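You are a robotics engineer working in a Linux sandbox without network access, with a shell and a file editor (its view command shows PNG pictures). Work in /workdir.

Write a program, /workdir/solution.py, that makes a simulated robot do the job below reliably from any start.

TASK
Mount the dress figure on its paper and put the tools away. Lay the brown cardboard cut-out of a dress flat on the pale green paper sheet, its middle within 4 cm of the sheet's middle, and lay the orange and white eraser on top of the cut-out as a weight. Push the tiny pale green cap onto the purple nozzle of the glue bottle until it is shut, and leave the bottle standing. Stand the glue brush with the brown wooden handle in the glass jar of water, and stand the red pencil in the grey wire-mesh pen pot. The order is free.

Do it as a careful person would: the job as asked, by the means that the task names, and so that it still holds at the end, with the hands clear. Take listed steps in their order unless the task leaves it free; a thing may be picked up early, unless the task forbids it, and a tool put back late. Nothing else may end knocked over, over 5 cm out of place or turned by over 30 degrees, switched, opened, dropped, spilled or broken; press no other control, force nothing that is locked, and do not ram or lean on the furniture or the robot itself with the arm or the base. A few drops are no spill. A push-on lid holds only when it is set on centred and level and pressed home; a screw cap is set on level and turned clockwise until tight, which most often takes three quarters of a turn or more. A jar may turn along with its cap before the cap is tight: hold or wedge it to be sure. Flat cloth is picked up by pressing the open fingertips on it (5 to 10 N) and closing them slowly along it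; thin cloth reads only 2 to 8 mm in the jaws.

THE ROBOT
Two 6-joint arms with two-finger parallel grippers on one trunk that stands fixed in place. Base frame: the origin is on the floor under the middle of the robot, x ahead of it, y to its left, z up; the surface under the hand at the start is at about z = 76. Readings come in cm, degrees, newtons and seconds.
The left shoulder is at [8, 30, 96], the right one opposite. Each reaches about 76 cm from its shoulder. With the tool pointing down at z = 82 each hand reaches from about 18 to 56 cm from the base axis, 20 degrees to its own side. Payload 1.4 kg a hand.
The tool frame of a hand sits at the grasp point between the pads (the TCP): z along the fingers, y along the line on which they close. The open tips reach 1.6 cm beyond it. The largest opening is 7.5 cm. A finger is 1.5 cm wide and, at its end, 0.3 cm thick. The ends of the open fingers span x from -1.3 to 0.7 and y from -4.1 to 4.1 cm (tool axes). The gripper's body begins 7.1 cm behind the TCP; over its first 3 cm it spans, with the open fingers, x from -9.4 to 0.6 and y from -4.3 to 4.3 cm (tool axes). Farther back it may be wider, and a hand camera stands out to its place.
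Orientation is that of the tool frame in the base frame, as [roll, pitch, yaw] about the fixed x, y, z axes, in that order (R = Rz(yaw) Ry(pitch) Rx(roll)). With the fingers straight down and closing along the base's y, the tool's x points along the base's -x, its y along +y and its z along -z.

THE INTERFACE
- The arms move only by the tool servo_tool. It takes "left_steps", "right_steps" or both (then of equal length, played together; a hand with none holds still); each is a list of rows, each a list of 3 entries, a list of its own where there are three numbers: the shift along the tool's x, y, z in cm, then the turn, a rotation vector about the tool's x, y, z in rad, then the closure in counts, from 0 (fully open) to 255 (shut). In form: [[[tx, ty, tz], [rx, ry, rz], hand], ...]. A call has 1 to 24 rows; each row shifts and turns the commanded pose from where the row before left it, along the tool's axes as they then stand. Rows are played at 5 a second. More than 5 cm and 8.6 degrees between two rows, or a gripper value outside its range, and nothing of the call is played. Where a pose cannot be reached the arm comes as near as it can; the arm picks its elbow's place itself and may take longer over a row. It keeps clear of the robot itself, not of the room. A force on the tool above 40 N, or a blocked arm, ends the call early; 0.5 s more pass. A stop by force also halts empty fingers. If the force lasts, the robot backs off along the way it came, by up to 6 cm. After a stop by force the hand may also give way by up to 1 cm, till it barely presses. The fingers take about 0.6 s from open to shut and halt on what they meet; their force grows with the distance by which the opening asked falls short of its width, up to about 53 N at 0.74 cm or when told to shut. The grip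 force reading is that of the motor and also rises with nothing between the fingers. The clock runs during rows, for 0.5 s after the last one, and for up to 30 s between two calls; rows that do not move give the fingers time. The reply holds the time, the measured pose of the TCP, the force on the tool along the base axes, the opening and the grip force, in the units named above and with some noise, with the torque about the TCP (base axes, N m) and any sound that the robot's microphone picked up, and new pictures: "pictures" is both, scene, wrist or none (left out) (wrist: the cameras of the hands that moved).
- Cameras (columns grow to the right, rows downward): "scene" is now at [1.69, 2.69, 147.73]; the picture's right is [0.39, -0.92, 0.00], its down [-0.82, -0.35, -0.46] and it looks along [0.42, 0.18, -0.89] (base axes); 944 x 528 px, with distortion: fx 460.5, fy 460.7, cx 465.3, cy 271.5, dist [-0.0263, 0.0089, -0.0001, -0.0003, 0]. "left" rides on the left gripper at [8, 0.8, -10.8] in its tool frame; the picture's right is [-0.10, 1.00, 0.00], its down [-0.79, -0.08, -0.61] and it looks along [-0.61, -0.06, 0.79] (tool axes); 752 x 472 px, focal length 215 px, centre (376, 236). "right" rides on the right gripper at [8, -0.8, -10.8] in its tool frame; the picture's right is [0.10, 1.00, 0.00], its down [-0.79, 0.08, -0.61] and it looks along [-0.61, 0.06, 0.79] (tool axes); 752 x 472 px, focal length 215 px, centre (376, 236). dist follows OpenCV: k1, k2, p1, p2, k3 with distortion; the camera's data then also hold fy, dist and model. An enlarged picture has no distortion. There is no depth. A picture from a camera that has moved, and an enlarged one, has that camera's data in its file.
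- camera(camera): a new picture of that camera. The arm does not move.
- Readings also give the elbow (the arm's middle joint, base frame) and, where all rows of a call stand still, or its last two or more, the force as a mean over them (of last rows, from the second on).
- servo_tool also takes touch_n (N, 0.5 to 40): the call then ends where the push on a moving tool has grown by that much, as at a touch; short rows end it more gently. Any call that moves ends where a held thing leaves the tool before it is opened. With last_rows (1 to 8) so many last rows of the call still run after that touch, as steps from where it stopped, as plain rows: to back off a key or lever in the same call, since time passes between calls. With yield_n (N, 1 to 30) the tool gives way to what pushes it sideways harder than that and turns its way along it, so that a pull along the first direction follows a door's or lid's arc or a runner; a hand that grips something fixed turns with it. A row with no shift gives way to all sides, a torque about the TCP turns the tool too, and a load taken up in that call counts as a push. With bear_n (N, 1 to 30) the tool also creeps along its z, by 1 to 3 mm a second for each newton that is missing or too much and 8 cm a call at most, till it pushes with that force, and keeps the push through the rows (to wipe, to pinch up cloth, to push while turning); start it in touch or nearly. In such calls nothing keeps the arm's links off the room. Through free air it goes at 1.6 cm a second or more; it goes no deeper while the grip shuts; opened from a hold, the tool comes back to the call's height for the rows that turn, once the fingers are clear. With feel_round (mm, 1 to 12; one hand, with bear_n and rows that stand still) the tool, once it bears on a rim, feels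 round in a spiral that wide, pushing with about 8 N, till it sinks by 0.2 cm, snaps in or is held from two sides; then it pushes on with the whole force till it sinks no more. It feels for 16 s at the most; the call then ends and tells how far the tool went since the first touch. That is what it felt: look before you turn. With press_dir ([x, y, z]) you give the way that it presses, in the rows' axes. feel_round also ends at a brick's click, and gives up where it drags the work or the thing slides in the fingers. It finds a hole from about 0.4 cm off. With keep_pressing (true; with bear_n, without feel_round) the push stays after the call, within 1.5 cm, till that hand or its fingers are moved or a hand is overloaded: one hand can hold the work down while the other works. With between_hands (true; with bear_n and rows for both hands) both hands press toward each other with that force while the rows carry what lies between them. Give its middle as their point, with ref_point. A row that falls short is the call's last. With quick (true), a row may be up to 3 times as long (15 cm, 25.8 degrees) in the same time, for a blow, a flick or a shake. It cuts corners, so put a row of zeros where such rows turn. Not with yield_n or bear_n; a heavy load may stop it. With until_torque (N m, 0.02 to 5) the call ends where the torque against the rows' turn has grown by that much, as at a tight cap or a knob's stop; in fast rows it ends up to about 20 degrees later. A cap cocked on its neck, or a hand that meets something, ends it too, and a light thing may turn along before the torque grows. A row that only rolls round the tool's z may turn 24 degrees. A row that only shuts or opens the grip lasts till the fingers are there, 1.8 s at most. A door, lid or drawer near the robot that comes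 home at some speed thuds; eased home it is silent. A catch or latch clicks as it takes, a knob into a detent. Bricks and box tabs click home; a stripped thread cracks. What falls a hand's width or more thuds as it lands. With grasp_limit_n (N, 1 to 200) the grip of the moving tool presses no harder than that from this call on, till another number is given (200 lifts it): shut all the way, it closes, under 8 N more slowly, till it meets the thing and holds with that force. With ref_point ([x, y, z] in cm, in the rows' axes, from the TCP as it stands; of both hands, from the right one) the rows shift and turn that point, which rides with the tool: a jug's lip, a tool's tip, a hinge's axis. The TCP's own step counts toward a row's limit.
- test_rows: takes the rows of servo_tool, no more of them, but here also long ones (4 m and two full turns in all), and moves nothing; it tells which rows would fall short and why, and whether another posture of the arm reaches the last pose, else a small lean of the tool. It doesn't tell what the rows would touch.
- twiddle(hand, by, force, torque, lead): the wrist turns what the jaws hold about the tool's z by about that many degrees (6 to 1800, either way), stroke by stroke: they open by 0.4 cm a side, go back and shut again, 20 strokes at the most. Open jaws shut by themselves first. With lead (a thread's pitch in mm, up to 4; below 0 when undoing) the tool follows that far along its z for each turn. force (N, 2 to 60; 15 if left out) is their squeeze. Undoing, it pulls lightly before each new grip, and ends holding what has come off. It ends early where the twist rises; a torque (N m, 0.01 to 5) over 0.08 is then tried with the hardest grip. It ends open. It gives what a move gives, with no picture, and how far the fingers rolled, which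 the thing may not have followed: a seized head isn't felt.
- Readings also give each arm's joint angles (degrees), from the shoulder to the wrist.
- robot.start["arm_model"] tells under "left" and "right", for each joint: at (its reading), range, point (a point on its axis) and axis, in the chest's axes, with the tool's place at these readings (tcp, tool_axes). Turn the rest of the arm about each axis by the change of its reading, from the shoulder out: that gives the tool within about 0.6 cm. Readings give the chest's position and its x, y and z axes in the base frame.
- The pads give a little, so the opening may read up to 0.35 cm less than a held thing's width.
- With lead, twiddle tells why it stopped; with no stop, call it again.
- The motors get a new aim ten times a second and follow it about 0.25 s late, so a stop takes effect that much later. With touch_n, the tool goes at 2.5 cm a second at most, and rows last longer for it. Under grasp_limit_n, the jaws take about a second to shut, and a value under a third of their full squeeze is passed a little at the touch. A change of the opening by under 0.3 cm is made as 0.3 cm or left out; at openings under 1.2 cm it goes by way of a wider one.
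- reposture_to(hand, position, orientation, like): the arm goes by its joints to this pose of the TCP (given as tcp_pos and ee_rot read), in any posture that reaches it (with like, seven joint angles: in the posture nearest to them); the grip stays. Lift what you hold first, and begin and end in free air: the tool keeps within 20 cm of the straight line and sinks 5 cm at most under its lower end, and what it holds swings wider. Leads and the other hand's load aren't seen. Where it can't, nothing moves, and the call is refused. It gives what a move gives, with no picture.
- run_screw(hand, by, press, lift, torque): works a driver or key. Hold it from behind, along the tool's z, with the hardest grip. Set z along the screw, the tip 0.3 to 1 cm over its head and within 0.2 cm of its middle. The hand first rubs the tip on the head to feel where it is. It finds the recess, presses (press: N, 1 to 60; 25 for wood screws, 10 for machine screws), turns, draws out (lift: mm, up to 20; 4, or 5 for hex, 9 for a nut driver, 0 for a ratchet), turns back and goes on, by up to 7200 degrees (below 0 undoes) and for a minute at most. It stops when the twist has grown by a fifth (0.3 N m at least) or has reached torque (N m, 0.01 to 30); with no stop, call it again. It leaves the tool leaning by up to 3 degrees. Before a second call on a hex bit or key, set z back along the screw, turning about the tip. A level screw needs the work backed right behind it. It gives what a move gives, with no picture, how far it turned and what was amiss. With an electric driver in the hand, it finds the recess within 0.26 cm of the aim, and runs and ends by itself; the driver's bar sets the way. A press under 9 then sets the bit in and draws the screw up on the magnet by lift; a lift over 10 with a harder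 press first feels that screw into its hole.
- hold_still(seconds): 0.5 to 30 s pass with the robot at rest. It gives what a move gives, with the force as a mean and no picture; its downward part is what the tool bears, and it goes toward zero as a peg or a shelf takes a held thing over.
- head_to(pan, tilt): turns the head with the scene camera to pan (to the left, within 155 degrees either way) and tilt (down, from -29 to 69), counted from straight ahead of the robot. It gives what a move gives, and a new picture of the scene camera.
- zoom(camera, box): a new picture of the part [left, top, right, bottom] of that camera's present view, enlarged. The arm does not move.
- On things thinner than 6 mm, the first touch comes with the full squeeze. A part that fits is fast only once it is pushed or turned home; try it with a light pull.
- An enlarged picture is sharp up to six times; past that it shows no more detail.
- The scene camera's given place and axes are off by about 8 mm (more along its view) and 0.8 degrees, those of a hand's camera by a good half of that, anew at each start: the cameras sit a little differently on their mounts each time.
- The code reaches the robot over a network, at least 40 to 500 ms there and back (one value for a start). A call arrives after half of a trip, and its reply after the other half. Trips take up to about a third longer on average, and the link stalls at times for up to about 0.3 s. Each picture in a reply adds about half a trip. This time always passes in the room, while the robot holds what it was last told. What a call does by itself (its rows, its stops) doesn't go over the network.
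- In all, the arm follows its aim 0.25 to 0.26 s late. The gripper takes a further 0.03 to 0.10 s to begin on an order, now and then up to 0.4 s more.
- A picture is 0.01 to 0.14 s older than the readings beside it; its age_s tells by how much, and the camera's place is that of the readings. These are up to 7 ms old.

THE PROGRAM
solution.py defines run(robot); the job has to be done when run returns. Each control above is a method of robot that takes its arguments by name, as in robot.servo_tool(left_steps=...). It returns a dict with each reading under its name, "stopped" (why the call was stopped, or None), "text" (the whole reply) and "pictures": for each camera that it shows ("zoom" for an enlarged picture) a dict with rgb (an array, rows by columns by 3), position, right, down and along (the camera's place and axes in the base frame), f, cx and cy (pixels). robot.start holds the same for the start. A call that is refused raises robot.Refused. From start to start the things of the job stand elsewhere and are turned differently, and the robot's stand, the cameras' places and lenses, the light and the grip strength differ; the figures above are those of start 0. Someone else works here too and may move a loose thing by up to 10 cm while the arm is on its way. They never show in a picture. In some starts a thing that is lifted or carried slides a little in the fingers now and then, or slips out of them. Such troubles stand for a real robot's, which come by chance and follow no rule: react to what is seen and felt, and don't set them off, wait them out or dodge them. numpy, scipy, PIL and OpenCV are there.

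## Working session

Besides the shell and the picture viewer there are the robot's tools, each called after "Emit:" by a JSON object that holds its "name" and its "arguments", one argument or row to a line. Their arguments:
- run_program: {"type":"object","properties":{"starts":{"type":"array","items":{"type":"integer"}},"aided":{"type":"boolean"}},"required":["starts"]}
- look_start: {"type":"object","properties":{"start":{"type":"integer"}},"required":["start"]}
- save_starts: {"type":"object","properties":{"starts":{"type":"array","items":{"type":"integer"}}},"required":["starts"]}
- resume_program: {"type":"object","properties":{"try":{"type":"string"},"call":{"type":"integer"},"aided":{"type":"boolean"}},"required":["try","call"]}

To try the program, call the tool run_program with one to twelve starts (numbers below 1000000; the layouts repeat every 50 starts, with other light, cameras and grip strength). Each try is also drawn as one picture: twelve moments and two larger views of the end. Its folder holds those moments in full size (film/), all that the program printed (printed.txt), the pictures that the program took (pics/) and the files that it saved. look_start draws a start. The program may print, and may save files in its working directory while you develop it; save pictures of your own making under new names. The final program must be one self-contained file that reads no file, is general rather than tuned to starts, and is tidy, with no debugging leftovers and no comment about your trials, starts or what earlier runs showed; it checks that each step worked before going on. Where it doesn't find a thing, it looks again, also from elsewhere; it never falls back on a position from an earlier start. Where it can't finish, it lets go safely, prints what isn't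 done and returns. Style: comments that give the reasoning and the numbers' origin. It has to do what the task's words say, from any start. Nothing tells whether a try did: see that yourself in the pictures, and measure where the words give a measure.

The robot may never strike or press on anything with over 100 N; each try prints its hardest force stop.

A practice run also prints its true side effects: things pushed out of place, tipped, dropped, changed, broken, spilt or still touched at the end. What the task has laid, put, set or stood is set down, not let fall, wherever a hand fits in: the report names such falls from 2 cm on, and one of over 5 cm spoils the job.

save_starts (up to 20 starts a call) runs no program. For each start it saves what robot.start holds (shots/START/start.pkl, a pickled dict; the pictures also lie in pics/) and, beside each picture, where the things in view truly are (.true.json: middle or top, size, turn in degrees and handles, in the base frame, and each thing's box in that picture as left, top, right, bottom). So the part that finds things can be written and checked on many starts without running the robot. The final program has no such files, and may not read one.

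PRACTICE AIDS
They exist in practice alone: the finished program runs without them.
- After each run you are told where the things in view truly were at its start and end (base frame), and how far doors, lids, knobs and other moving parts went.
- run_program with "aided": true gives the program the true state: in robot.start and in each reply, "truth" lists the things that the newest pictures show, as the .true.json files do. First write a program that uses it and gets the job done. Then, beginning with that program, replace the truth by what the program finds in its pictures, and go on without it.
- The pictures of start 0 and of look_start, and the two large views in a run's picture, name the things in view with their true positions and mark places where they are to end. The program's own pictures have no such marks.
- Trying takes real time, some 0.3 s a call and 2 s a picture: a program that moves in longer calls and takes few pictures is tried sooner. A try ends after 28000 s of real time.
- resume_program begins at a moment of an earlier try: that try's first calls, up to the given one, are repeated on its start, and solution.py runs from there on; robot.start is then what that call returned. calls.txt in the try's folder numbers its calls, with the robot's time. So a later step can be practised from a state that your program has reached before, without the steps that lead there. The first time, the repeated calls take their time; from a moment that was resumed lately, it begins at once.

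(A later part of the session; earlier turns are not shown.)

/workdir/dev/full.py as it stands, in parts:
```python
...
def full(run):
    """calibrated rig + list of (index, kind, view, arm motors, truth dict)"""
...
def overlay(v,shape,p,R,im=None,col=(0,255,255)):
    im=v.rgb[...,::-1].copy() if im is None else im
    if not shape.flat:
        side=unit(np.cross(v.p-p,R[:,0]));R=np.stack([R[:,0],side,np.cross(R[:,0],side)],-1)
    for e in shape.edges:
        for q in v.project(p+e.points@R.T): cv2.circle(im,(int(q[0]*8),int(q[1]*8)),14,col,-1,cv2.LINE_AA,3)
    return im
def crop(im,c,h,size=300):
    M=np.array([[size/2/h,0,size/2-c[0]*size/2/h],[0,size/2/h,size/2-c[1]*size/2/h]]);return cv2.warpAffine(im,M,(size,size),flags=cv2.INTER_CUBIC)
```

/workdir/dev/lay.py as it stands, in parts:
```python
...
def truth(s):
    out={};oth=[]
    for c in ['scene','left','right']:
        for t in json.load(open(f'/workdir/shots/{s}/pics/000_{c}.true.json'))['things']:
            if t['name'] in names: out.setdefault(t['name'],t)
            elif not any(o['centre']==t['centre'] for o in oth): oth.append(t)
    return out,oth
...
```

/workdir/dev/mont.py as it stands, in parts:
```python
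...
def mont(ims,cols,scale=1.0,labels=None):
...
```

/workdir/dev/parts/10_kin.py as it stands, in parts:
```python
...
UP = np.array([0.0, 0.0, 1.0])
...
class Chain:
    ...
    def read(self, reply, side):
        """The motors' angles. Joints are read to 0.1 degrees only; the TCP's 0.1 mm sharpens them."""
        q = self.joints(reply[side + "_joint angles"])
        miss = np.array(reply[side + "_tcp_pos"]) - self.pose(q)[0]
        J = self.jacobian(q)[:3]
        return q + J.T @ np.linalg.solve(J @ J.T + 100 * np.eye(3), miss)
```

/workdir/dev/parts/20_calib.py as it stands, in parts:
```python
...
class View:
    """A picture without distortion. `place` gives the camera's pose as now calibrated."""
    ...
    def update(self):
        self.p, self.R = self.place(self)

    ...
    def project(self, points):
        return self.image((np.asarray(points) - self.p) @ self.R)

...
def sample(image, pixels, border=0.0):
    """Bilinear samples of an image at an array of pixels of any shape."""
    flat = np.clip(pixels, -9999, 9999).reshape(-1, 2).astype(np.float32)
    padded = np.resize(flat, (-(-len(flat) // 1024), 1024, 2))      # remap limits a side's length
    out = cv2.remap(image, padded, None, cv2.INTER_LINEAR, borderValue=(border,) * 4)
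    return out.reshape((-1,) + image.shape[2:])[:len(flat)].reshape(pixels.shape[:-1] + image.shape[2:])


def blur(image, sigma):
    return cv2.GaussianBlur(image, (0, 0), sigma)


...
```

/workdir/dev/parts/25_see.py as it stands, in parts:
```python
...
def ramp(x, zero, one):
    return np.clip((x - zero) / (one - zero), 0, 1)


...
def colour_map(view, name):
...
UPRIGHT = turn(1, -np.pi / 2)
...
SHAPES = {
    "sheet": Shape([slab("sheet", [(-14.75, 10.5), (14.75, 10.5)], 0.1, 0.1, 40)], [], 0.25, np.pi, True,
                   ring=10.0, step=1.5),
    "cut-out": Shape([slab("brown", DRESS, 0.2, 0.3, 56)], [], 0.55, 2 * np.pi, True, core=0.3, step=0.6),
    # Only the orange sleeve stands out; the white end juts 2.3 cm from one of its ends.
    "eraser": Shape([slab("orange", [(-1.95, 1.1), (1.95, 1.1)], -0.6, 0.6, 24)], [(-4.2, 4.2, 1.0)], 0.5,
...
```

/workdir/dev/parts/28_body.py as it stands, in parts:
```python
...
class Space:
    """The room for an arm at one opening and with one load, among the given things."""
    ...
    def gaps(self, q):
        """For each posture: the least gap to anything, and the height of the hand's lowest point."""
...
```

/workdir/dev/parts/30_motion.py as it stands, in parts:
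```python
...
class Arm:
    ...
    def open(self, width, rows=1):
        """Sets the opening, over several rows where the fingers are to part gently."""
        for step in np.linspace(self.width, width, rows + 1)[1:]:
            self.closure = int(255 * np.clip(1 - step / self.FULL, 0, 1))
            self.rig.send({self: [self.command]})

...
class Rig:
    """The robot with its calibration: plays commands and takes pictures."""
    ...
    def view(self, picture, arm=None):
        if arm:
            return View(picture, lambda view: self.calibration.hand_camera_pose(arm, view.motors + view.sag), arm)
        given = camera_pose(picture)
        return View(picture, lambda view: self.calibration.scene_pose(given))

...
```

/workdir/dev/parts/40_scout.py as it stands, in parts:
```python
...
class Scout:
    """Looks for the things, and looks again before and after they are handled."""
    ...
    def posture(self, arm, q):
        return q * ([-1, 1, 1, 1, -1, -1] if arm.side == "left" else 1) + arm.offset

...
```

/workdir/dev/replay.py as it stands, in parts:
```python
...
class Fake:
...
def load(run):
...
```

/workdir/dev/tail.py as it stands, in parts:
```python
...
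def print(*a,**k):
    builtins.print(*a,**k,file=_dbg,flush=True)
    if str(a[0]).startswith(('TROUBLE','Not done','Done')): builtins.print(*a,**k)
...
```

```bash
cd /workdir; cat dev/parts/40_scout.py dev/parts/50_job.py; cat dev/e7.py | head -80
```

```text
# ---------------------------------------------------------------- keeping track of the things

def best_fit(shape, views, guesses):
    """Fits each guess (p, R, moves) to the three views that show it best: (score, p, R) of the winner."""
    fits = [(0.0, None, None)]
    for p, R, moves in guesses:
        clear = sorted(views, key=lambda view: -shape.score(view, p, R, shape.step)[0])[:3]
        p, R = shape.refine(clear, p, R, moves, [shape.step])
        fits.append((np.mean([shape.score(view, p, R, shape.step) for view in clear]), p, R, clear, moves))
    score, p, R, *rest = max(fits, key=lambda fit: fit[0])
    return (score, *shape.refine(rest[0], p, R, rest[1], [shape.step / 2, shape.step / 4])) if rest else fits[0]


class Scout:
    """Looks for the things, and looks again before and after they are handled."""

    # Postures of the right arm, in degrees; the left one mirrors them. Those of the survey
    # show the table from many sides and turn each joint widely, which the calibration needs.
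    RAISED, PARKED = rad([0, 24, 78, 76, 0, 0]), rad([-75, 18, 81, 81, 0, 0])
    SURVEY = rad([[35, 5, 100, 62, 40, 30], [-15, 8, 108, 80, -35, 50], [32, -5, 112, 64, 20, -85],
                  [5, 25, 85, 25, -30, -40], [-5, 50, 30, 80, 5, -70]])
    AREA = np.array([40.0, 0.0]), 62.0      # a circle round all that the arms reach
    MOVED = 13.0                            # a loose thing may be moved by 10 cm

    def __init__(self, rig):
        self.rig, self.things = rig, {name: Thing(name) for name in SHAPES}

    def posture(self, arm, q):
        return q * ([-1, 1, 1, 1, -1, -1] if arm.side == "left" else 1) + arm.offset

    def park(self, arm):
        """Swings an empty arm out to its side, clear of the other arm and the head's view."""
        q = self.posture(arm, self.PARKED)
        if np.abs(arm.q - q).max() > rad(5):
            arm.travel(Space(arm, self.things.values(), arm.width), q)

    def survey(self):
        """Calibrates arms and cameras against each other, and finds all things."""
        rig, views = self.rig, []
        for q in (self.RAISED, *self.SURVEY, self.PARKED):
            shown = {} if q is self.RAISED or q is self.PARKED else {"pictures": "wrist"}
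            rig.send({arm: arm.commands(self.posture(arm, q), 1.0) for arm in rig.arms}, rest=1, **shown)
            views += [rig.view(rig.reply["pictures"][arm.side], arm) for arm in rig.arms if shown]
        picture = rig.robot.head_to(pan=0, tilt=58)["pictures"]["scene"]
        scene = rig.view(picture)
        rig.calibration.set_reference(scene, camera_pose(picture))
        rig.calibration.fit(views)
        for thing in self.things.values():
            for sources in ([scene], views):
                if self.spot(thing, [scene] + views, self.sightings(thing, sources, *self.AREA)):
                    break

    def sightings(self, thing, views, middle, radius):
        return [(p, R, thing.shape.slides) for view in views for p, R in thing.shape.search(view, middle, radius)]

    def spot(self, thing, views, guesses, share=1.0):
        """Takes over the best guess if it scores `share` of a clear sighting."""
        score, p, R = best_fit(thing.shape, views, guesses)
        print('   spot', thing.name, len(views), len(guesses), round(float(score), 2), p)
        if score < share * thing.shape.sure:
            return False
        thing.p, thing.R = p, R
        return True

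    def confirm(self, thing, view):
        """Measures a thing anew in a view in which the hand may hide part of it; tells if it is seen."""
        guesses = [(thing.p, thing.R, thing.shape.slides)]
        return (self.spot(thing, [view], guesses, 0.9)
                or self.spot(thing, [view], guesses + self.sightings(thing, [view], thing.p, self.MOVED), 0.7))


# ---------------------------------------------------------------- the job

class Job:
    HOVER = 5.0                         # the hand looks from this far above a grasp

    def __init__(self, robot):
        self.rig = Rig(robot)
        self.scout = Scout(self.rig)
        named = self.scout.things
        self.things = list(named.values())
        self.steps = [MountFigure(named["cut-out"], named["sheet"]), WeighDown(named["eraser"], named["cut-out"]),
                      CapBottle(named["cap"], named["bottle"]), StandIn(named["pencil"], named["pot"]),
                      StandIn(named["brush"], named["jar"])]

    def pick(self, step):
        thing, scout = step.thing, self.scout
        for _ in range(4):
            cost, arm, p, R = plan(step, self.rig.arms, self.things, step.places())
            if arm is None:
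                raise Trouble("no grasp")
            for other in self.rig.arms:
                if other is not arm:
                    scout.park(other)
            hold = held_at(p, R, thing.p, thing.R)
            arm.open(step.opening)
            arm.travel(Space(arm, self.things, step.opening), arm.chain.solve(p + self.HOVER * UP, R))
            view = self.rig.look(arm)
            if not scout.confirm(thing, view):
                raise Trouble(f"the {thing.name} is not where it was")
            planned, turned = p, thing.R @ hold[1].T @ R.T
            R = turned @ R
            p = thing.p - R @ hold[0]
            if norm(p - planned) < 1.5 and norm(rotvec(turned)) < rad(8):
                break
        mark('hover', step, arm, p, R)
        arm.slide(p + 1.5 * UP, R)
        arm.settle(p + 1.5 * UP)
        if step.touches:
            arm.touch_down(p, R, 1.6)
        else:
            arm.slide(p, R, 0.15)
            arm.settle(p)
        mark('down', step, arm, p, R)
        arm.shut(step.squeeze)
        mark('shut', step, arm, p, R)
        if not step.widths[0] < arm.width < step.widths[1]:
            raise Trouble(f"the jaws did not close on the {thing.name}")
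        hold = held_at(*arm.pose, thing.p, thing.R)
        hold[0][1] = 0
        arm.slide(p + self.HOVER * UP, R)
        self.rig.look(arm)
        mark('lifted', step, arm, p, R, hold)
        return arm, hold

    def put(self, step, arm, hold):
        places = step.places()
        tools = releases(step, arm, self.things, hold, places)
        k = tools.cost.argmin()
        if not np.isfinite(tools.cost[k]):
            raise Trouble("no place")
        p, R = tools.p[k], tools.R[k]
        space = Space(arm, step.others(self.things), arm.width, load_spheres(step.thing.shape, hold))
        arm.travel(space, arm.chain.solve(p + step.rise * UP, R), 0.7)
        arm.settle(p + step.rise * UP, 0.2)
        view = self.rig.look(arm)
        before = step.target.p
        self.rig.look()
        if step.thing.name == 'cap':
            view = self.rig.zoom(view, step.target.at(12), 4)
        if step.target.name != 'sheet' and self.scout.confirm(step.target, view):
            p = p + step.target.p - before
        mark('over', step, arm, p, R, hold)
        if step.thing.name == 'cap':
            arm.settle(p + 2.6 * UP)
            mark('aligned', step, arm, p, R, hold)
            self.rig.zoom(self.rig.look(arm), step.target.at(12), 3)
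            arm.slide(p - 0.2 * UP, R, 0.08)
            mark('on', step, arm, p, R, hold)
            self.rig.zoom(self.rig.look(arm), step.target.at(12), 3)
            print(arm.push(arm.chain.solve(p, R), 20))
            mark('pushed', step, arm, p, R, hold)
            self.rig.zoom(self.rig.look(arm), step.target.at(12), 3)
        else:
            arm.slide(p + 0.8 * UP, R, 0.3)
            print('touched', arm.touch_down(p, R, 1.6))
            mark('placed', step, arm, p, R, hold)
        arm.open(step.opening, 2)
        if isinstance(step, StandIn):
            arm.slide(arm.pose[0] - 4 * R[:, 2] + 1 * UP, R)
        else:
            arm.slide(arm.pose[0] + 5 * UP, R)
        step.thing.p, step.thing.R = p + R @ hold[0], R @ hold[1]
        self.rig.look(arm)
        mark('left', step, arm, p, R, hold)

    def do(self):
        self.scout.survey()
        for step in self.steps:
            try:
                self.put(step, *self.pick(step))
            except Trouble as trouble:
                print('TROUBLE', step.text, trouble)
                for arm in self.rig.arms:
                    if arm.closure == 255:
                        arm.open(5)
        for arm in self.rig.arms:
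            self.scout.park(arm)

def run(robot):
    np.set_printoptions(suppress=True,precision=2,linewidth=200)
    robot=Rec(robot);job=Job(robot);job.scout.survey();arm=job.rig.arms[1];er=job.scout.things['eraser']
    def tr(): return [(t['centre'],t['yaw']) for t in robot.log[-1][2]['truth'] if t['name']=='eraser']
    arm.shut(20)
    for tilt,spin,F in ((58,90,3),(35,0,3),(10,0,5)):
        az=np.arctan2(*(er.p-arm.chain.base)[1::-1]);out=heading(az)
        best=None
        for sp in (spin,-spin):
            R=turn(2,az)@turn(1,np.pi-rad(tilt))@turn(2,rad(sp))
            tips=np.array([[x,y,1.6] for x in(-.7,.65) for y in(-.3,.3)])@R.T
            low=tips[tips[:,2]<tips[:,2].min()+.05].mean(0)
            p=er.p+0.6*UP-low
            space=Space(arm,[t for t in job.things if t is not er],0)
            c=space.strain(arm.chain.solve(p[None],R))[0]
            if best is None or c<best[0]: best=c,p,R
        c,p,R=best;builtins.print(tilt,c,p)
        arm.travel(space,arm.chain.solve(p+4*UP,R));job.rig.look(arm)
        arm.slide(p+1*UP,R);arm.settle(p+UP);builtins.print(arm.touch_down(p,R,1.2),arm.pose[0]-p,tr())
        p=arm.pose[0]
        path=arm.chain.solve(np.linspace(p,p-8*out,13)[1:],R)
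        cmd=arm.commands(path,0.15)
        lead=arm.chain.jacobian(arm.q)[:3].T@(-F*UP-F*.7*out)/arm.STIFFNESS
        job.rig.send({arm:[c+lead for c in cmd]});builtins.print(arm.pose[0]-p,tr(),job.rig.reply['right_wrist_force'])
        arm.slide(arm.pose[0]+5*UP,R);v=job.rig.look(arm);job.scout.confirm(er,v);builtins.print(er.p,tr())
```

```bash
cd /workdir; for f in dev/full.py dev/t_plan.py dev/t_see.py dev/replay.py dev/lay.py dev/events.py dev/calls.py dev/errs.py dev/mont.py dev/topmap.py; do echo "#### $f"; cat $f; done; ls runs; cat /tmp/c.py /tmp/c2.py
```

```text
#### dev/full.py
exec(open('/workdir/dev/t_plan.py').read().split("if __name__")[0])
from mont import mont
import os
def full(run):
    """calibrated rig + list of (index, kind, view, arm motors, truth dict)"""
    run=glob.glob(f'/workdir/runs/{run}*')[0];log=pickle.load(open(run+'/log.pkl','rb'))
    rig=Rig(Fake(log[0][2]));hand=[];out=[];cal=False
    for i,(n,k,r) in enumerate(log[1:],1):
        if 'left_tcp_pos' in r: rig.note(r)
        P=r.get('pictures',{});T={t['name']:t for t in r.get('truth',[])}
        for c,pic in P.items():
            cam=k['camera'] if c=='zoom' else c;arm={a.side:a for a in rig.arms}.get(cam)
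            v=rig.view(pic,arm)
            if not cal and arm: hand.append(v)
            if not cal and not arm:
                rig.calibration.set_reference(v,camera_pose(pic));rig.calibration.fit(hand);cal=True
            out.append((i,('z' if c=='zoom' else '')+cam,v,[a.motors for a in rig.arms],T))
    return rig,out,log
def overlay(v,shape,p,R,im=None,col=(0,255,255)):
    im=v.rgb[...,::-1].copy() if im is None else im
    if not shape.flat:
        side=unit(np.cross(v.p-p,R[:,0]));R=np.stack([R[:,0],side,np.cross(R[:,0],side)],-1)
    for e in shape.edges:
        for q in v.project(p+e.points@R.T): cv2.circle(im,(int(q[0]*8),int(q[1]*8)),14,col,-1,cv2.LINE_AA,3)
    return im
def crop(im,c,h,size=300):
    M=np.array([[size/2/h,0,size/2-c[0]*size/2/h],[0,size/2/h,size/2-c[1]*size/2/h]]);return cv2.warpAffine(im,M,(size,size),flags=cv2.INTER_CUBIC)
#### dev/t_plan.py
exec(open('/workdir/dev/replay.py').read())
sys.path.insert(0,'/workdir/dev');from lay import truth
NAME={'sheet':'green paper sheet','cut-out':'cardboard dress cut-out','eraser':'eraser','pencil':'pencil','brush':'glue brush','cap':'glue bottle cap','bottle':'glue bottle','jar':'brush water jar','pot':'pen pot'}
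def world(s):
    T=truth(s)[0];W={}
    for n in NAME:
        t=T.get(NAME[n]);w=Thing(n)
        if t is None: W[n]=w;continue
        y=rad(t.get('yaw',0)+(90 if n=='cut-out' else 0));c=np.array(t['centre'],float)
        if n=='sheet': c=np.mean(t['corners'],0)
        w.p=np.r_[(c+heading(np.array(y))*{'eraser':-1.15,'pencil':.4}.get(n,0))[:2],76+w.shape.level];w.R=turn(2,y)@w.shape.rest;W[n]=w
    return W
if __name__=='__main__':
  for s in ([int(a) for a in sys.argv[1:]] or range(50)):
    rig=Rig(Fake(pickle.load(open(f'/workdir/shots/{s}/start.pkl','rb'))));W=world(s);things=list(W.values());o=[];t=time.time()
    for st in (MountFigure(W['cut-out'],W['sheet']),WeighDown(W['eraser'],W['cut-out']),CapBottle(W['cap'],W['bottle']),StandIn(W['pencil'],W['pot']),StandIn(W['brush'],W['jar'])):
        if st.thing.p is None or st.target.p is None: o.append('?');continue
        pl=st.places();c,arm,p,R=plan(st,rig.arms,things,pl)
        if arm is None:
            g=st.grasps();d=[]
            for a in rig.arms:
                sp=Space(a,st.others(things),st.opening);q=a.chain.solve(g.p,g.R);ok=sp.slack(q)>2
                d.append(f"{a.side[0]}:ik{ok.sum()} gap{sp.gaps(q[ok])[0].max() if ok.any() else 0:.1f} ok{np.isfinite(best_pose(sp,g,4.)).sum()}")
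            o.append(f"{st.thing.name[:3]} NONE {st.thing.p[:2]} yaw{np.degrees(np.arctan2(st.thing.R[1,0],st.thing.R[0,0])):.0f} -> {st.target.p[:2]} {d}");continue
        rel=releases(st,arm,things,held_at(p,R,st.thing.p,st.thing.R),pl);k=rel.cost.argmin()
        o.append(f"{st.thing.name[:3]} {arm.side[0]} {c:.1f} t{np.degrees(np.arcsin(-R[2,0])):.0f}>{np.degrees(np.arccos(-rel.R[k,2,2])):.0f}")
        st.thing.p,st.thing.R=pl.p[k],pl.R[k]
    o=[x for x in o if 'NONE' in x or '?' in x or float(x.split()[2])>4 or len(sys.argv)>1]
    if o: print(s,' | '.join(o))
#### dev/t_see.py
exec(open('/workdir/dev/t_plan.py').read().split("if __name__")[0])
for s in (53,59,62,69,79,87,95,99):
    rig,scene,views,zooms,tiles=load(f'009_start{s}');rig.calibration.fit(views);W=world(s%50);sc=Scout(rig);o=[];t=time.time()
    for n,thing in sc.things.items():
        for k,src in enumerate(([scene],views)):
            score,p,R=best_fit(thing.shape,[scene]+views,sc.sightings(thing,src,*sc.AREA))
            if score>=thing.shape.sure: break
        o.append(f"{n[:3]}{'*'*k} {score:.2f} {(p-W[n].p)[:2].round(1) if p is not None else None}")
    print(s,' | '.join(o),f'{time.time()-t:.0f}s')
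#### dev/replay.py
import glob,pickle,json,time,sys
for f in sorted(glob.glob('/workdir/dev/parts/*.py')): exec(compile(open(f).read(),f,'exec'))
np.set_printoptions(suppress=True,precision=2,linewidth=200)
class Fake:
    def __init__(s,start): s.start=start
def load(run):
    log=pickle.load(open(f'/workdir/runs/{run}/log.pkl','rb'))
    rig=Rig(Fake(log[0][2]));hand=[];zooms=[];tiles=[];scene=None
    for n,k,r in log[1:]:
        if 'left_tcp_pos' in r: rig.note(r)
        P=r.get('pictures',{})
        for a in rig.arms:
            if a.side in P: hand.append(rig.view(P[a.side],a))
            if n=='zoom' and k['camera']==a.side: zooms.append(rig.view(P["zoom"],a))
        if 'scene' in P: scene=rig.view(P['scene']);given=camera_pose(P['scene'])
        if n=='zoom' and k['camera']=='scene': tiles.append(rig.view(P['zoom']))
    rig.calibration.set_reference(scene,given)
    return rig,scene,hand,zooms,tiles
#### dev/lay.py
import json,glob,pickle,os,sys
names=['cardboard dress cut-out','green paper sheet','eraser','glue bottle','glue bottle cap','glue brush','brush water jar','pencil','pen pot']
def truth(s):
    out={};oth=[]
    for c in ['scene','left','right']:
        for t in json.load(open(f'/workdir/shots/{s}/pics/000_{c}.true.json'))['things']:
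            if t['name'] in names: out.setdefault(t['name'],t)
            elif not any(o['centre']==t['centre'] for o in oth): oth.append(t)
    return out,oth
if __name__=='__main__':
  for s in range(20):
    o,oth=truth(s)
    st=pickle.load(open(f'/workdir/shots/{s}/start.pkl','rb'))
    print(s,st['head pan, tilt'],st['chest position'],' | '.join(f"{n.split()[-1][:4]} {o[n]['centre'][0]:.0f},{o[n]['centre'][1]:.0f},{o[n].get('yaw',0):.0f}" if n in o else n+' ?' for n in names), o['eraser']['foot_top_z'][0])
#### dev/events.py
import pickle,sys,numpy as np,glob
N={'green paper sheet':'sheet','cardboard dress cut-out':'cut','eraser':'eraser','pencil':'pencil','glue brush':'brush','glue bottle cap':'cap','glue bottle':'bottle','brush water jar':'jar','pen pot':'pot'}
def events(run):
    log=pickle.load(open(run+'/log.pkl','rb'));last={};print('==',run)
    for i,(n,k,r) in enumerate(log):
        if 'clock' not in r: continue
        tcp={s:np.array(r[s+'_tcp_pos']) for s in('left','right')}
        if r.get('stopped') or r.get('heard'): print(' ',i,r['clock'],(r.get('stopped') or '')[:70],r.get('heard'),*tcp.values())
        for t in r.get('truth',[]):
            if t['name'] not in N: continue
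            c=np.array(t['centre']);nm=N[t['name']]
            if nm in last and np.linalg.norm(c-last[nm][0])>1.0:
                held=any(np.linalg.norm(c-p)<10 and r[s+'_gripper_force']>3 for s,p in tcp.items())
                if not held and not last[nm][2]: print(' ',last[nm][1],'->',i,r['clock'],nm,last[nm][0],c,t.get('tilt'),'tcp',*tcp.values())
            last[nm]=c,i,any(np.linalg.norm(c-p)<10 and r[s+'_gripper_force']>3 for s,p in tcp.items())
for a in sys.argv[1:]:
    for run in sorted(glob.glob(f'/workdir/runs/{a}*')): events(run)
#### dev/calls.py
import pickle,sys,numpy as np,glob
run=glob.glob(f'/workdir/runs/{sys.argv[1]}*')[0];log=pickle.load(open(run+'/log.pkl','rb'));a,b=int(sys.argv[2]),int(sys.argv[3]);nm=sys.argv[4:] 
for i in range(a,min(b+1,len(log))):
    n,k,r=log[i]
    if 'clock' not in r: print(i,n);continue
    s='left' if 'left_steps' in k or k.get('camera')=='left' else 'right'
    t=[(x['centre'],x.get('yaw'),x.get('tilt')) for x in r.get('truth',[]) if any(m==x['name'][-len(m):] for m in nm)]
    print(i,n[:5],s[0],len(k.get(s+'_steps',[])),r['clock'],r[s+'_tcp_pos'],r[s+'_ee_rot'],'F',r[s+'_wrist_force'],'w',r[s+'_width'],r[s+'_gripper_force'],t,(r.get('stopped') or '')[:40],r.get('heard',''))
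#### dev/errs.py
import re,sys,glob,numpy as np
np.set_printoptions(precision=1,suppress=True,sign=' ',floatmode='fixed')
for run in sorted(glob.glob(f'/workdir/runs/{sys.argv[1]}*')):
    o={}
    for l in open(run+'/debug.txt'):
        m=re.match(r'\d+ (\w+) (\S+) .*true(\[.*?\]) tgt(\[.*?\]|None) bel\[(.*?)\] \[(.*?)\]',l)
        if m and m[1] in('lifted','over'): o.setdefault(m[2][:3],[]).append(np.array(eval(m[3]))-np.array(m[5].split(),float))
    print(run[-6:],' '.join(f'{k}{v[-1]-v[-2]}' for k,v in o.items() if len(v)>1))
#### dev/mont.py
import cv2,numpy as np,sys
def mont(ims,cols,scale=1.0,labels=None):
    ims=[cv2.resize(i,None,fx=scale,fy=scale,interpolation=cv2.INTER_AREA if scale<1 else cv2.INTER_CUBIC) for i in ims]
    h=max(i.shape[0] for i in ims);w=max(i.shape[1] for i in ims)
    rows=(len(ims)+cols-1)//cols
    out=np.zeros((rows*h,cols*w,3),np.uint8)
    for k,i in enumerate(ims):
        i=i.copy()
        if i.ndim==2: i=cv2.cvtColor(i,cv2.COLOR_GRAY2BGR)
        if labels: cv2.putText(i,str(labels[k]),(3,14),cv2.FONT_HERSHEY_SIMPLEX,0.5,(0,255,255),1)
        out[k//cols*h:k//cols*h+i.shape[0],k%cols*w:k%cols*w+i.shape[1]]=i
    return out
if __name__=='__main__':
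    out=sys.argv[1];cols=int(sys.argv[2]);sc=float(sys.argv[3])
    cv2.imwrite(out,mont([cv2.imread(f) for f in sys.argv[4:]],cols,sc,[f[-28:] for f in sys.argv[4:]]))
#### dev/topmap.py
exec(open('/workdir/dev/t_plan.py').read().split("if __name__")[0])
from mont import mont
def draw(s):
    W=world(s);im=np.full((420,480,3),255,np.uint8);P=lambda p:(int(240-p[1]*4.5),int(420-p[0]*4.5))
    for y in(30,-30):
        for r in(60,68,75): cv2.circle(im,P((6,y)),int(r*4.5),(220,220,220),1)
    cv2.rectangle(im,P((15,43)),P((0,-43)),(0,0,0),-1)
    for n,t in W.items():
        if t.p is None: continue
        c={'sheet':(120,220,120),'cut-out':(60,110,160),'eraser':(0,120,255),'pencil':(0,0,220),'brush':(80,160,200),'cap':(0,160,0),'bottle':(150,0,150),'jar':(220,150,0),'pot':(100,100,100)}[n]
        if t.shape.flat: cv2.polylines(im,[np.array([P(q) for q in t.p+t.shape.edges[0].points@t.R.T])],True,c,2)
        elif n in('pencil','brush'): cv2.line(im,P(t.at(-9)),P(t.at(9)),c,3)
        else: cv2.circle(im,P(t.p),int(t.shape.bulk[0][2]*4.5),c,2)
        if n=='eraser': cv2.line(im,P(t.at(2)),P(t.at(4.2)),(180,180,180),9)
    for o in truth(s)[1]: cv2.circle(im,P(o['centre']),4,(0,0,0),1);cv2.putText(im,o['name'][:9],P(o['centre']),0,.35,(0,0,0))
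    cv2.putText(im,str(s),(5,25),0,.9,(0,0,255),2);return im
cv2.imwrite('/tmp/m.png',mont([draw(int(a)) for a in sys.argv[1:]],4))
004_start0
005_start0
006_start0
006_start1
006_start5
007_start1
008_start2
008_start27
009_start53
009_start59
009_start62
009_start69
009_start79
009_start87
009_start95
009_start99
010_start62
010_start87
010_start99
011_start62
012_start62
012_start87
013_start2
014_start101
014_start105
014_start106
014_start107
014_start108
014_start109
014_start110
014_start111
015_start19
exec(open('/workdir/dev/full.py').read())
import re
C=[]
for run in ['013']+[f'014_start{s}' for s in (101,105,106,107,108,109,110,111)]:
    rig,out,log=full(run)
    l=[l for l in open(glob.glob(f'/workdir/runs/{run}*')[0]+('/printed.txt' if run=='013' else '/debug.txt')) if ' over cap' in l][0]
    bel,bot=[np.array(x.split(),float) for x in re.search(r'bel\[(.*?)\] \[(.*?)\]',l).groups()]
    i,k,v,m,T=[o for o in out if o[1] in('zleft','zright')][0];arm=v.arm;P,R=arm.chain.pose(v.motors+arm.offset)
    T={t['name']:t for t in log[i-3][2]['truth']}|T
    true=np.array(T['glue bottle cap']['centre'])-T['glue bottle']['centre']+[0,0,6.4-1.15]
    v.place=v.arm=None;C.append((vars(v),bel,bot,P,R,true))
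pickle.dump(C,open('/tmp/C.pkl','wb'))
exec(open('/workdir/dev/full.py').read())
def mk(d): v=View.__new__(View);v.__dict__.update(d);return v
ims=[];E=[];cap=SHAPES['cap'];bot=SHAPES['bottle']
for d,bel,b,P,R,true in pickle.load(open('/tmp/C.pkl','rb')):
    v=mk(d);e=[(bel-b-true)@R]
    for moves in ([np.r_[R[:,0],0,0,0]],[np.r_[R[:,0],0,0,0],np.r_[R[:,1],0,0,0]],[np.r_[a,0,0,0] for a in R.T]):
        s,p,Q=best_fit(cap,[v],[(bel,UPRIGHT,np.array(moves))]);e.append((p-b-true)@R)
        if len(moves)==2: im=overlay(v,bot,b,UPRIGHT,overlay(v,cap,p,Q),(0,0,255));ims.append(crop(im,v.project(p-1.2*UP),170,380));sc=s
    print(round(sc,2),*e);E.append(e)
print(np.mean(E,0),np.std(E,0))
cv2.imwrite('/tmp/m.png',mont(ims,5))
```

```bash
cd /workdir; cat > /tmp/c3.py <<'E'
exec(open('/workdir/dev/full.py').read())
def mk(d): v=View.__new__(View);v.__dict__.update(d);return v
ims=[];cap=SHAPES['cap'];bot=SHAPES['bottle']
for d,bel,b,P,R,true in pickle.load(open('/tmp/C.pkl','rb')):
    v=mk(d)
    im=overlay(v,bot,b,UPRIGHT,overlay(v,cap,bel,UPRIGHT),(0,0,255));ims.append(crop(im,v.project(bel-1.2*UP),170,300))
    m=(colour_map(v,'mint')*255).astype(np.uint8);ims.append(crop(cv2.cvtColor(m,cv2.COLOR_GRAY2BGR),v.project(bel-1.2*UP),170,300))
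    print((bel-b-true)@R, true)
cv2.imwrite('/tmp/m.png',mont(ims,6))
E
python3 /tmp/c3.py
```

```text
[0.08 0.06 0.18] [ 0.3  -0.2  14.25]
[0.27 0.02 0.03] [ 0.1  -0.3  14.35]
[0.37 0.02 0.02] [ 0.1  -0.1  14.55]
[ 0.2  -0.01  0.12] [ 0.4  -0.2  14.45]
[0.27 0.05 0.08] [ 0.6  -0.3  14.55]
[0.01 0.   0.03] [ 0.   -0.1  14.45]
[0.18 0.07 0.11] [ 0.3  -0.1  14.55]
[ 0.4  -0.03  0.17] [ 0.1   0.5  14.75]
[ 0.06 -0.11  0.26] [ 0.4  -0.3  14.65]
```

View /tmp/m.png

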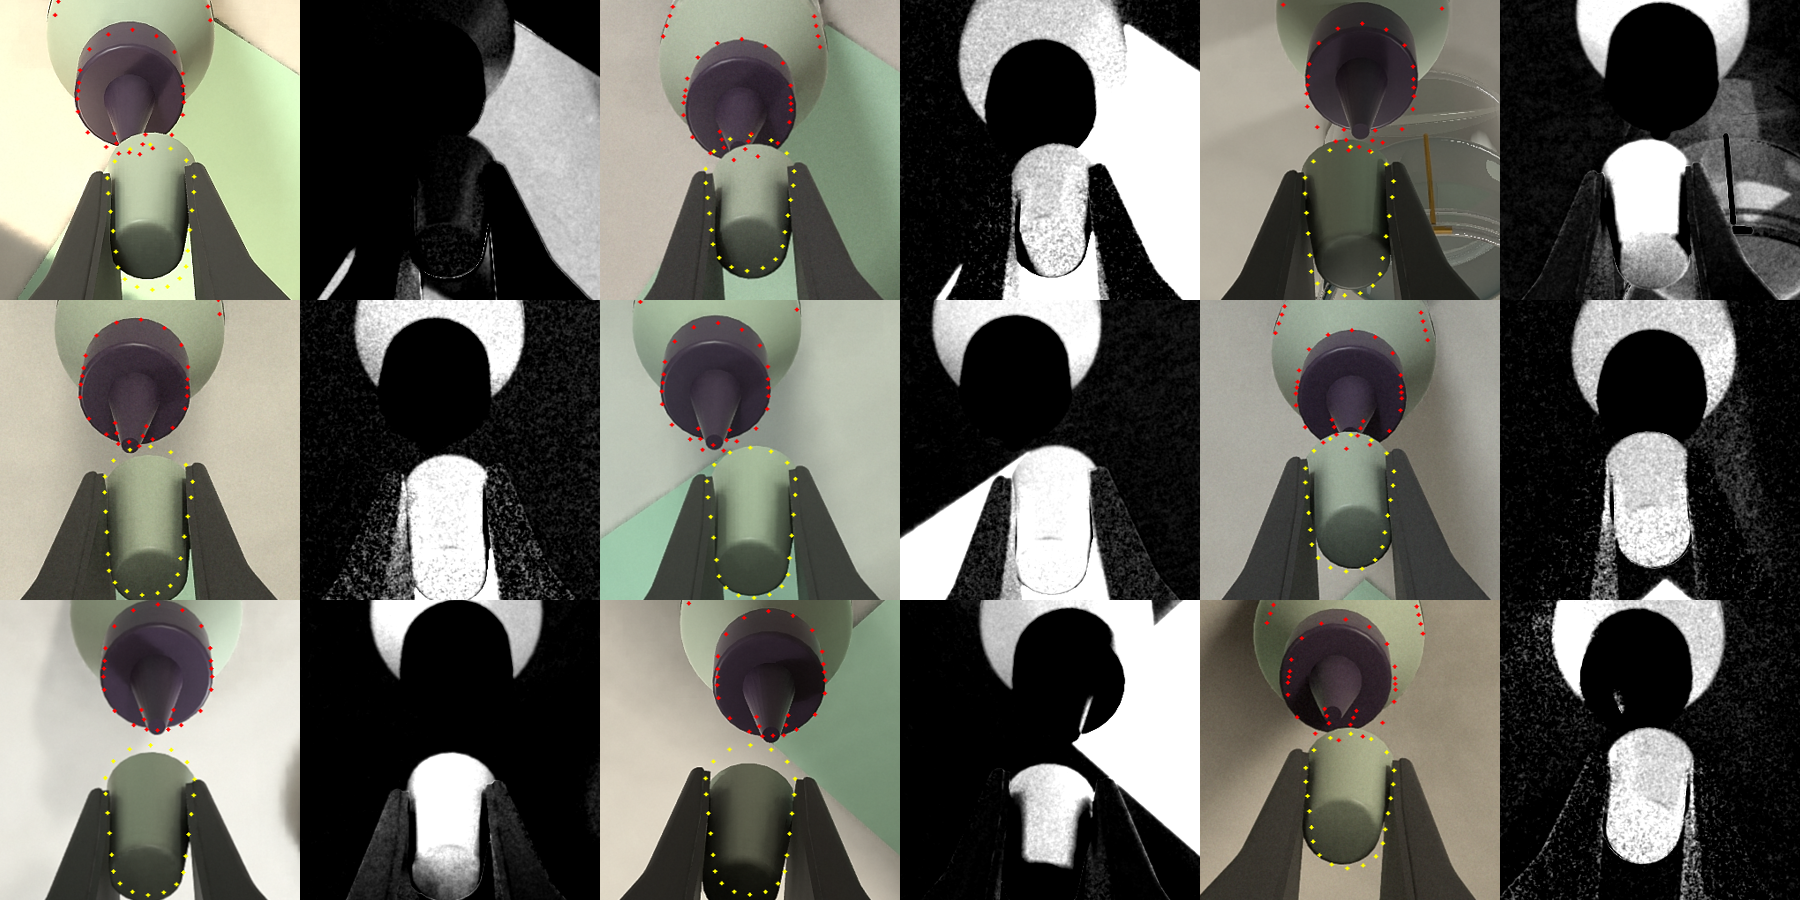

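```bash
cd /workdir; cat > /tmp/w.py <<'E'
exec(open('/workdir/dev/full.py').read())
from collections import Counter
c=Counter()
for s in range(50):
    for o in truth(s)[1]:
        if o['centre'][2]>70 and np.hypot(*o['centre'][:2])<85: c[o['name'],tuple(np.round(o.get('size',[0]),0))]+=1
print(c)
def white(view):
    level = np.log(blur(view.rgb.astype(np.float32), 0.7) + 8)
    red, green, blue = np.moveaxis(level, -1, 0)
    ratios = np.stack([level.mean(-1), green - (red + blue) / 2, red - blue], -1)
    bright = ratios[::5, ::5][view.rgb[::5, ::5].max(-1) < 250]
    bright = bright[bright[:, 0] >= np.percentile(bright[:, 0], 65)]
    table = bright[bright[:, 1] <= np.percentile(bright[:, 1], 50)]
    return np.r_[np.median(table,0),(view.rgb.max(-1)>=250).mean()]
D={}
for run in ['013','014_start108','014_start110']:
    rig,out,log=full(run);D[run]=rig
    for cam in('left','right','scene'):
        print(run,cam,' '.join(f"{'z' if k[0]=='z' else ''}{w[0]:.1f},{w[1]*100:.0f},{w[2]*100:.0f},{w[3]*100:.0f}" for i,k,v,m,T in out if k.endswith(cam) for w in [white(v)]))
sc=Scout(rig)
for arm in rig.arms:
    P=np.array([sc.posture(arm,q) for q in (sc.PARKED,sc.RAISED,*sc.SURVEY,sc.PARKED)])
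    print(Space(arm,[],7.5).gaps(np.linspace(P[:-1],P[1:],20))[1].min(0))
E
python3 /tmp/w.py
```

```text
Counter({('rolled paper rose', (np.float64(2.0), np.float64(2.0), np.float64(1.0))): 123, ('masking tape roll', (np.float64(9.0), np.float64(9.0), np.float64(2.0))): 50, ('photo frame', (np.float64(11.0), np.float64(16.0), np.float64(1.0))): 46, ('cardboard base', (np.float64(11.0), np.float64(24.0), np.float64(1.0))): 43, ('lake photo', (np.int64(0),)): 38, ('wooden star', (np.float64(3.0), np.float64(3.0), np.float64(0.0))): 10, ('cardboard strut', (np.float64(5.0), np.float64(9.0), np.float64(0.0))): 8, ('ruler', (np.float64(20.0), np.float64(3.0), np.float64(0.0))): 6})
013 left 5.4,4,15,10 5.3,4,16,11 5.3,4,14,13 5.3,4,13,18 5.4,4,16,3 5.4,4,14,30 5.2,3,14,21 5.2,4,14,15 5.3,4,14,23 z5.4,11,14,46 5.3,4,14,21 z5.4,4,19,25 5.3,4,14,16 z5.4,11,13,42 5.3,4,13,21 z5.3,11,13,38 5.3,4,15,18 5.4,4,16,8 5.4,4,13,30 5.2,6,25,4 5.2,5,22,3 5.4,4,12,32 5.4,4,12,23 5.3,4,17,7 5.2,4,16,0
013 right 5.4,4,9,0 5.3,4,9,0 5.3,4,9,0 5.4,4,9,2 5.3,4,8,0 5.3,4,9,0 5.3,4,7,3 5.2,4,6,1 5.2,4,8,0 5.3,4,8,0 5.3,4,8,0 5.3,4,8,0 5.1,4,7,0 5.2,4,8,0
013 scene 5.3,4,18,8 5.3,4,18,8 5.3,4,17,8 5.4,4,17,7 5.4,4,18,8 5.4,4,18,8
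014_start108 left 5.3,2,7,0 5.2,2,6,0 5.4,2,6,1 5.3,2,5,0 5.2,2,6,1 5.3,2,6,0 5.3,2,4,0 5.2,2,5,0 5.3,2,6,0 z5.2,2,6,0 5.3,2,5,0 z5.3,2,6,0 5.3,2,5,0 z5.3,2,6,0 5.3,2,5,0 z5.2,2,6,0 5.3,2,5,0 5.3,2,7,0 5.2,2,6,0 5.1,3,7,0 5.1,3,5,3 5.3,2,6,0 5.3,2,6,0 5.2,2,7,0 5.1,2,6,0
014_start108 right 5.4,2,11,1 5.4,2,11,8 5.4,2,11,1 5.4,2,11,11 5.3,2,10,4 5.4,2,11,1 5.3,2,10,2 5.3,2,10,2 5.3,3,13,6 5.3,3,13,6 5.4,2,9,5
014_start108 scene 5.4,2,9,5 5.3,2,9,4 5.3,2,10,4 5.3,2,10,3 5.3,2,10,3
014_start110 left 5.2,1,10,0 5.2,1,10,0 5.2,1,10,0 5.3,1,10,0 5.1,1,10,0 5.2,1,10,0 5.4,1,11,0
014_start110 right 5.2,2,11,0 5.2,2,10,0 5.2,1,11,0 5.3,2,11,2 5.2,2,11,1 5.2,1,11,0 5.1,2,11,0 5.2,2,11,0 5.1,2,11,0 5.1,2,12,0 5.2,2,12,0 5.3,2,11,0 5.3,2,11,0 5.3,2,11,0 z5.4,2,12,0 5.3,2,11,1 z5.3,2,12,0 5.4,2,11,0 z5.4,2,12,0 5.3,2,11,0 z5.4,2,12,0 5.3,2,11,0 5.4,2,11,1 5.4,2,11,0 5.2,1,13,1 5.1,1,12,0
014_start110 scene 5.3,0,11,2 5.2,0,11,1 5.2,0,11,1 5.3,0,11,1
[95.18 95.16 93.4  93.16 94.63 95.96 97.65]
[95.19 95.13 93.58 92.94 94.94 96.55 97.63]
```

```bash
cd /workdir; cat > /tmp/b.py <<'E'
exec(open('/workdir/dev/full.py').read())
ims=[]
for run in ['013','014_start108','014_start110','014_start106','009_start62','009_start79']:
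    log=pickle.load(open(glob.glob(f'/workdir/runs/{run}*')[0]+'/log.pkl','rb'));rig=Rig(Fake(log[0][2]))
    v=rig.view([r for n,k,r in log if n=='head_to'][0]['pictures']['scene'])
    colour_map(v,'grey');light,green,warm=v.maps['ratios']
    x,y=np.meshgrid(np.arange(90,0,-.3),np.arange(75,-75,-.3),indexing='ij');px=v.project(np.stack([x,y,0*x+76],-1))
    ims.append(sample(v.rgb[...,::-1].copy(),px))
    tex=blur(np.float32(np.abs(light-blur(np.float32(light),3))),1.5)
    m=np.stack([ramp(np.hypot(2*green,warm),0.05,.2),ramp(tex,.0,.06),ramp(light,0,-1.2)],-1)
    ims.append(sample((m*255).astype(np.uint8),px))
cv2.imwrite('/tmp/m.png',mont(ims,4))
E
python3 /tmp/b.py
```

```text
(no output)
```

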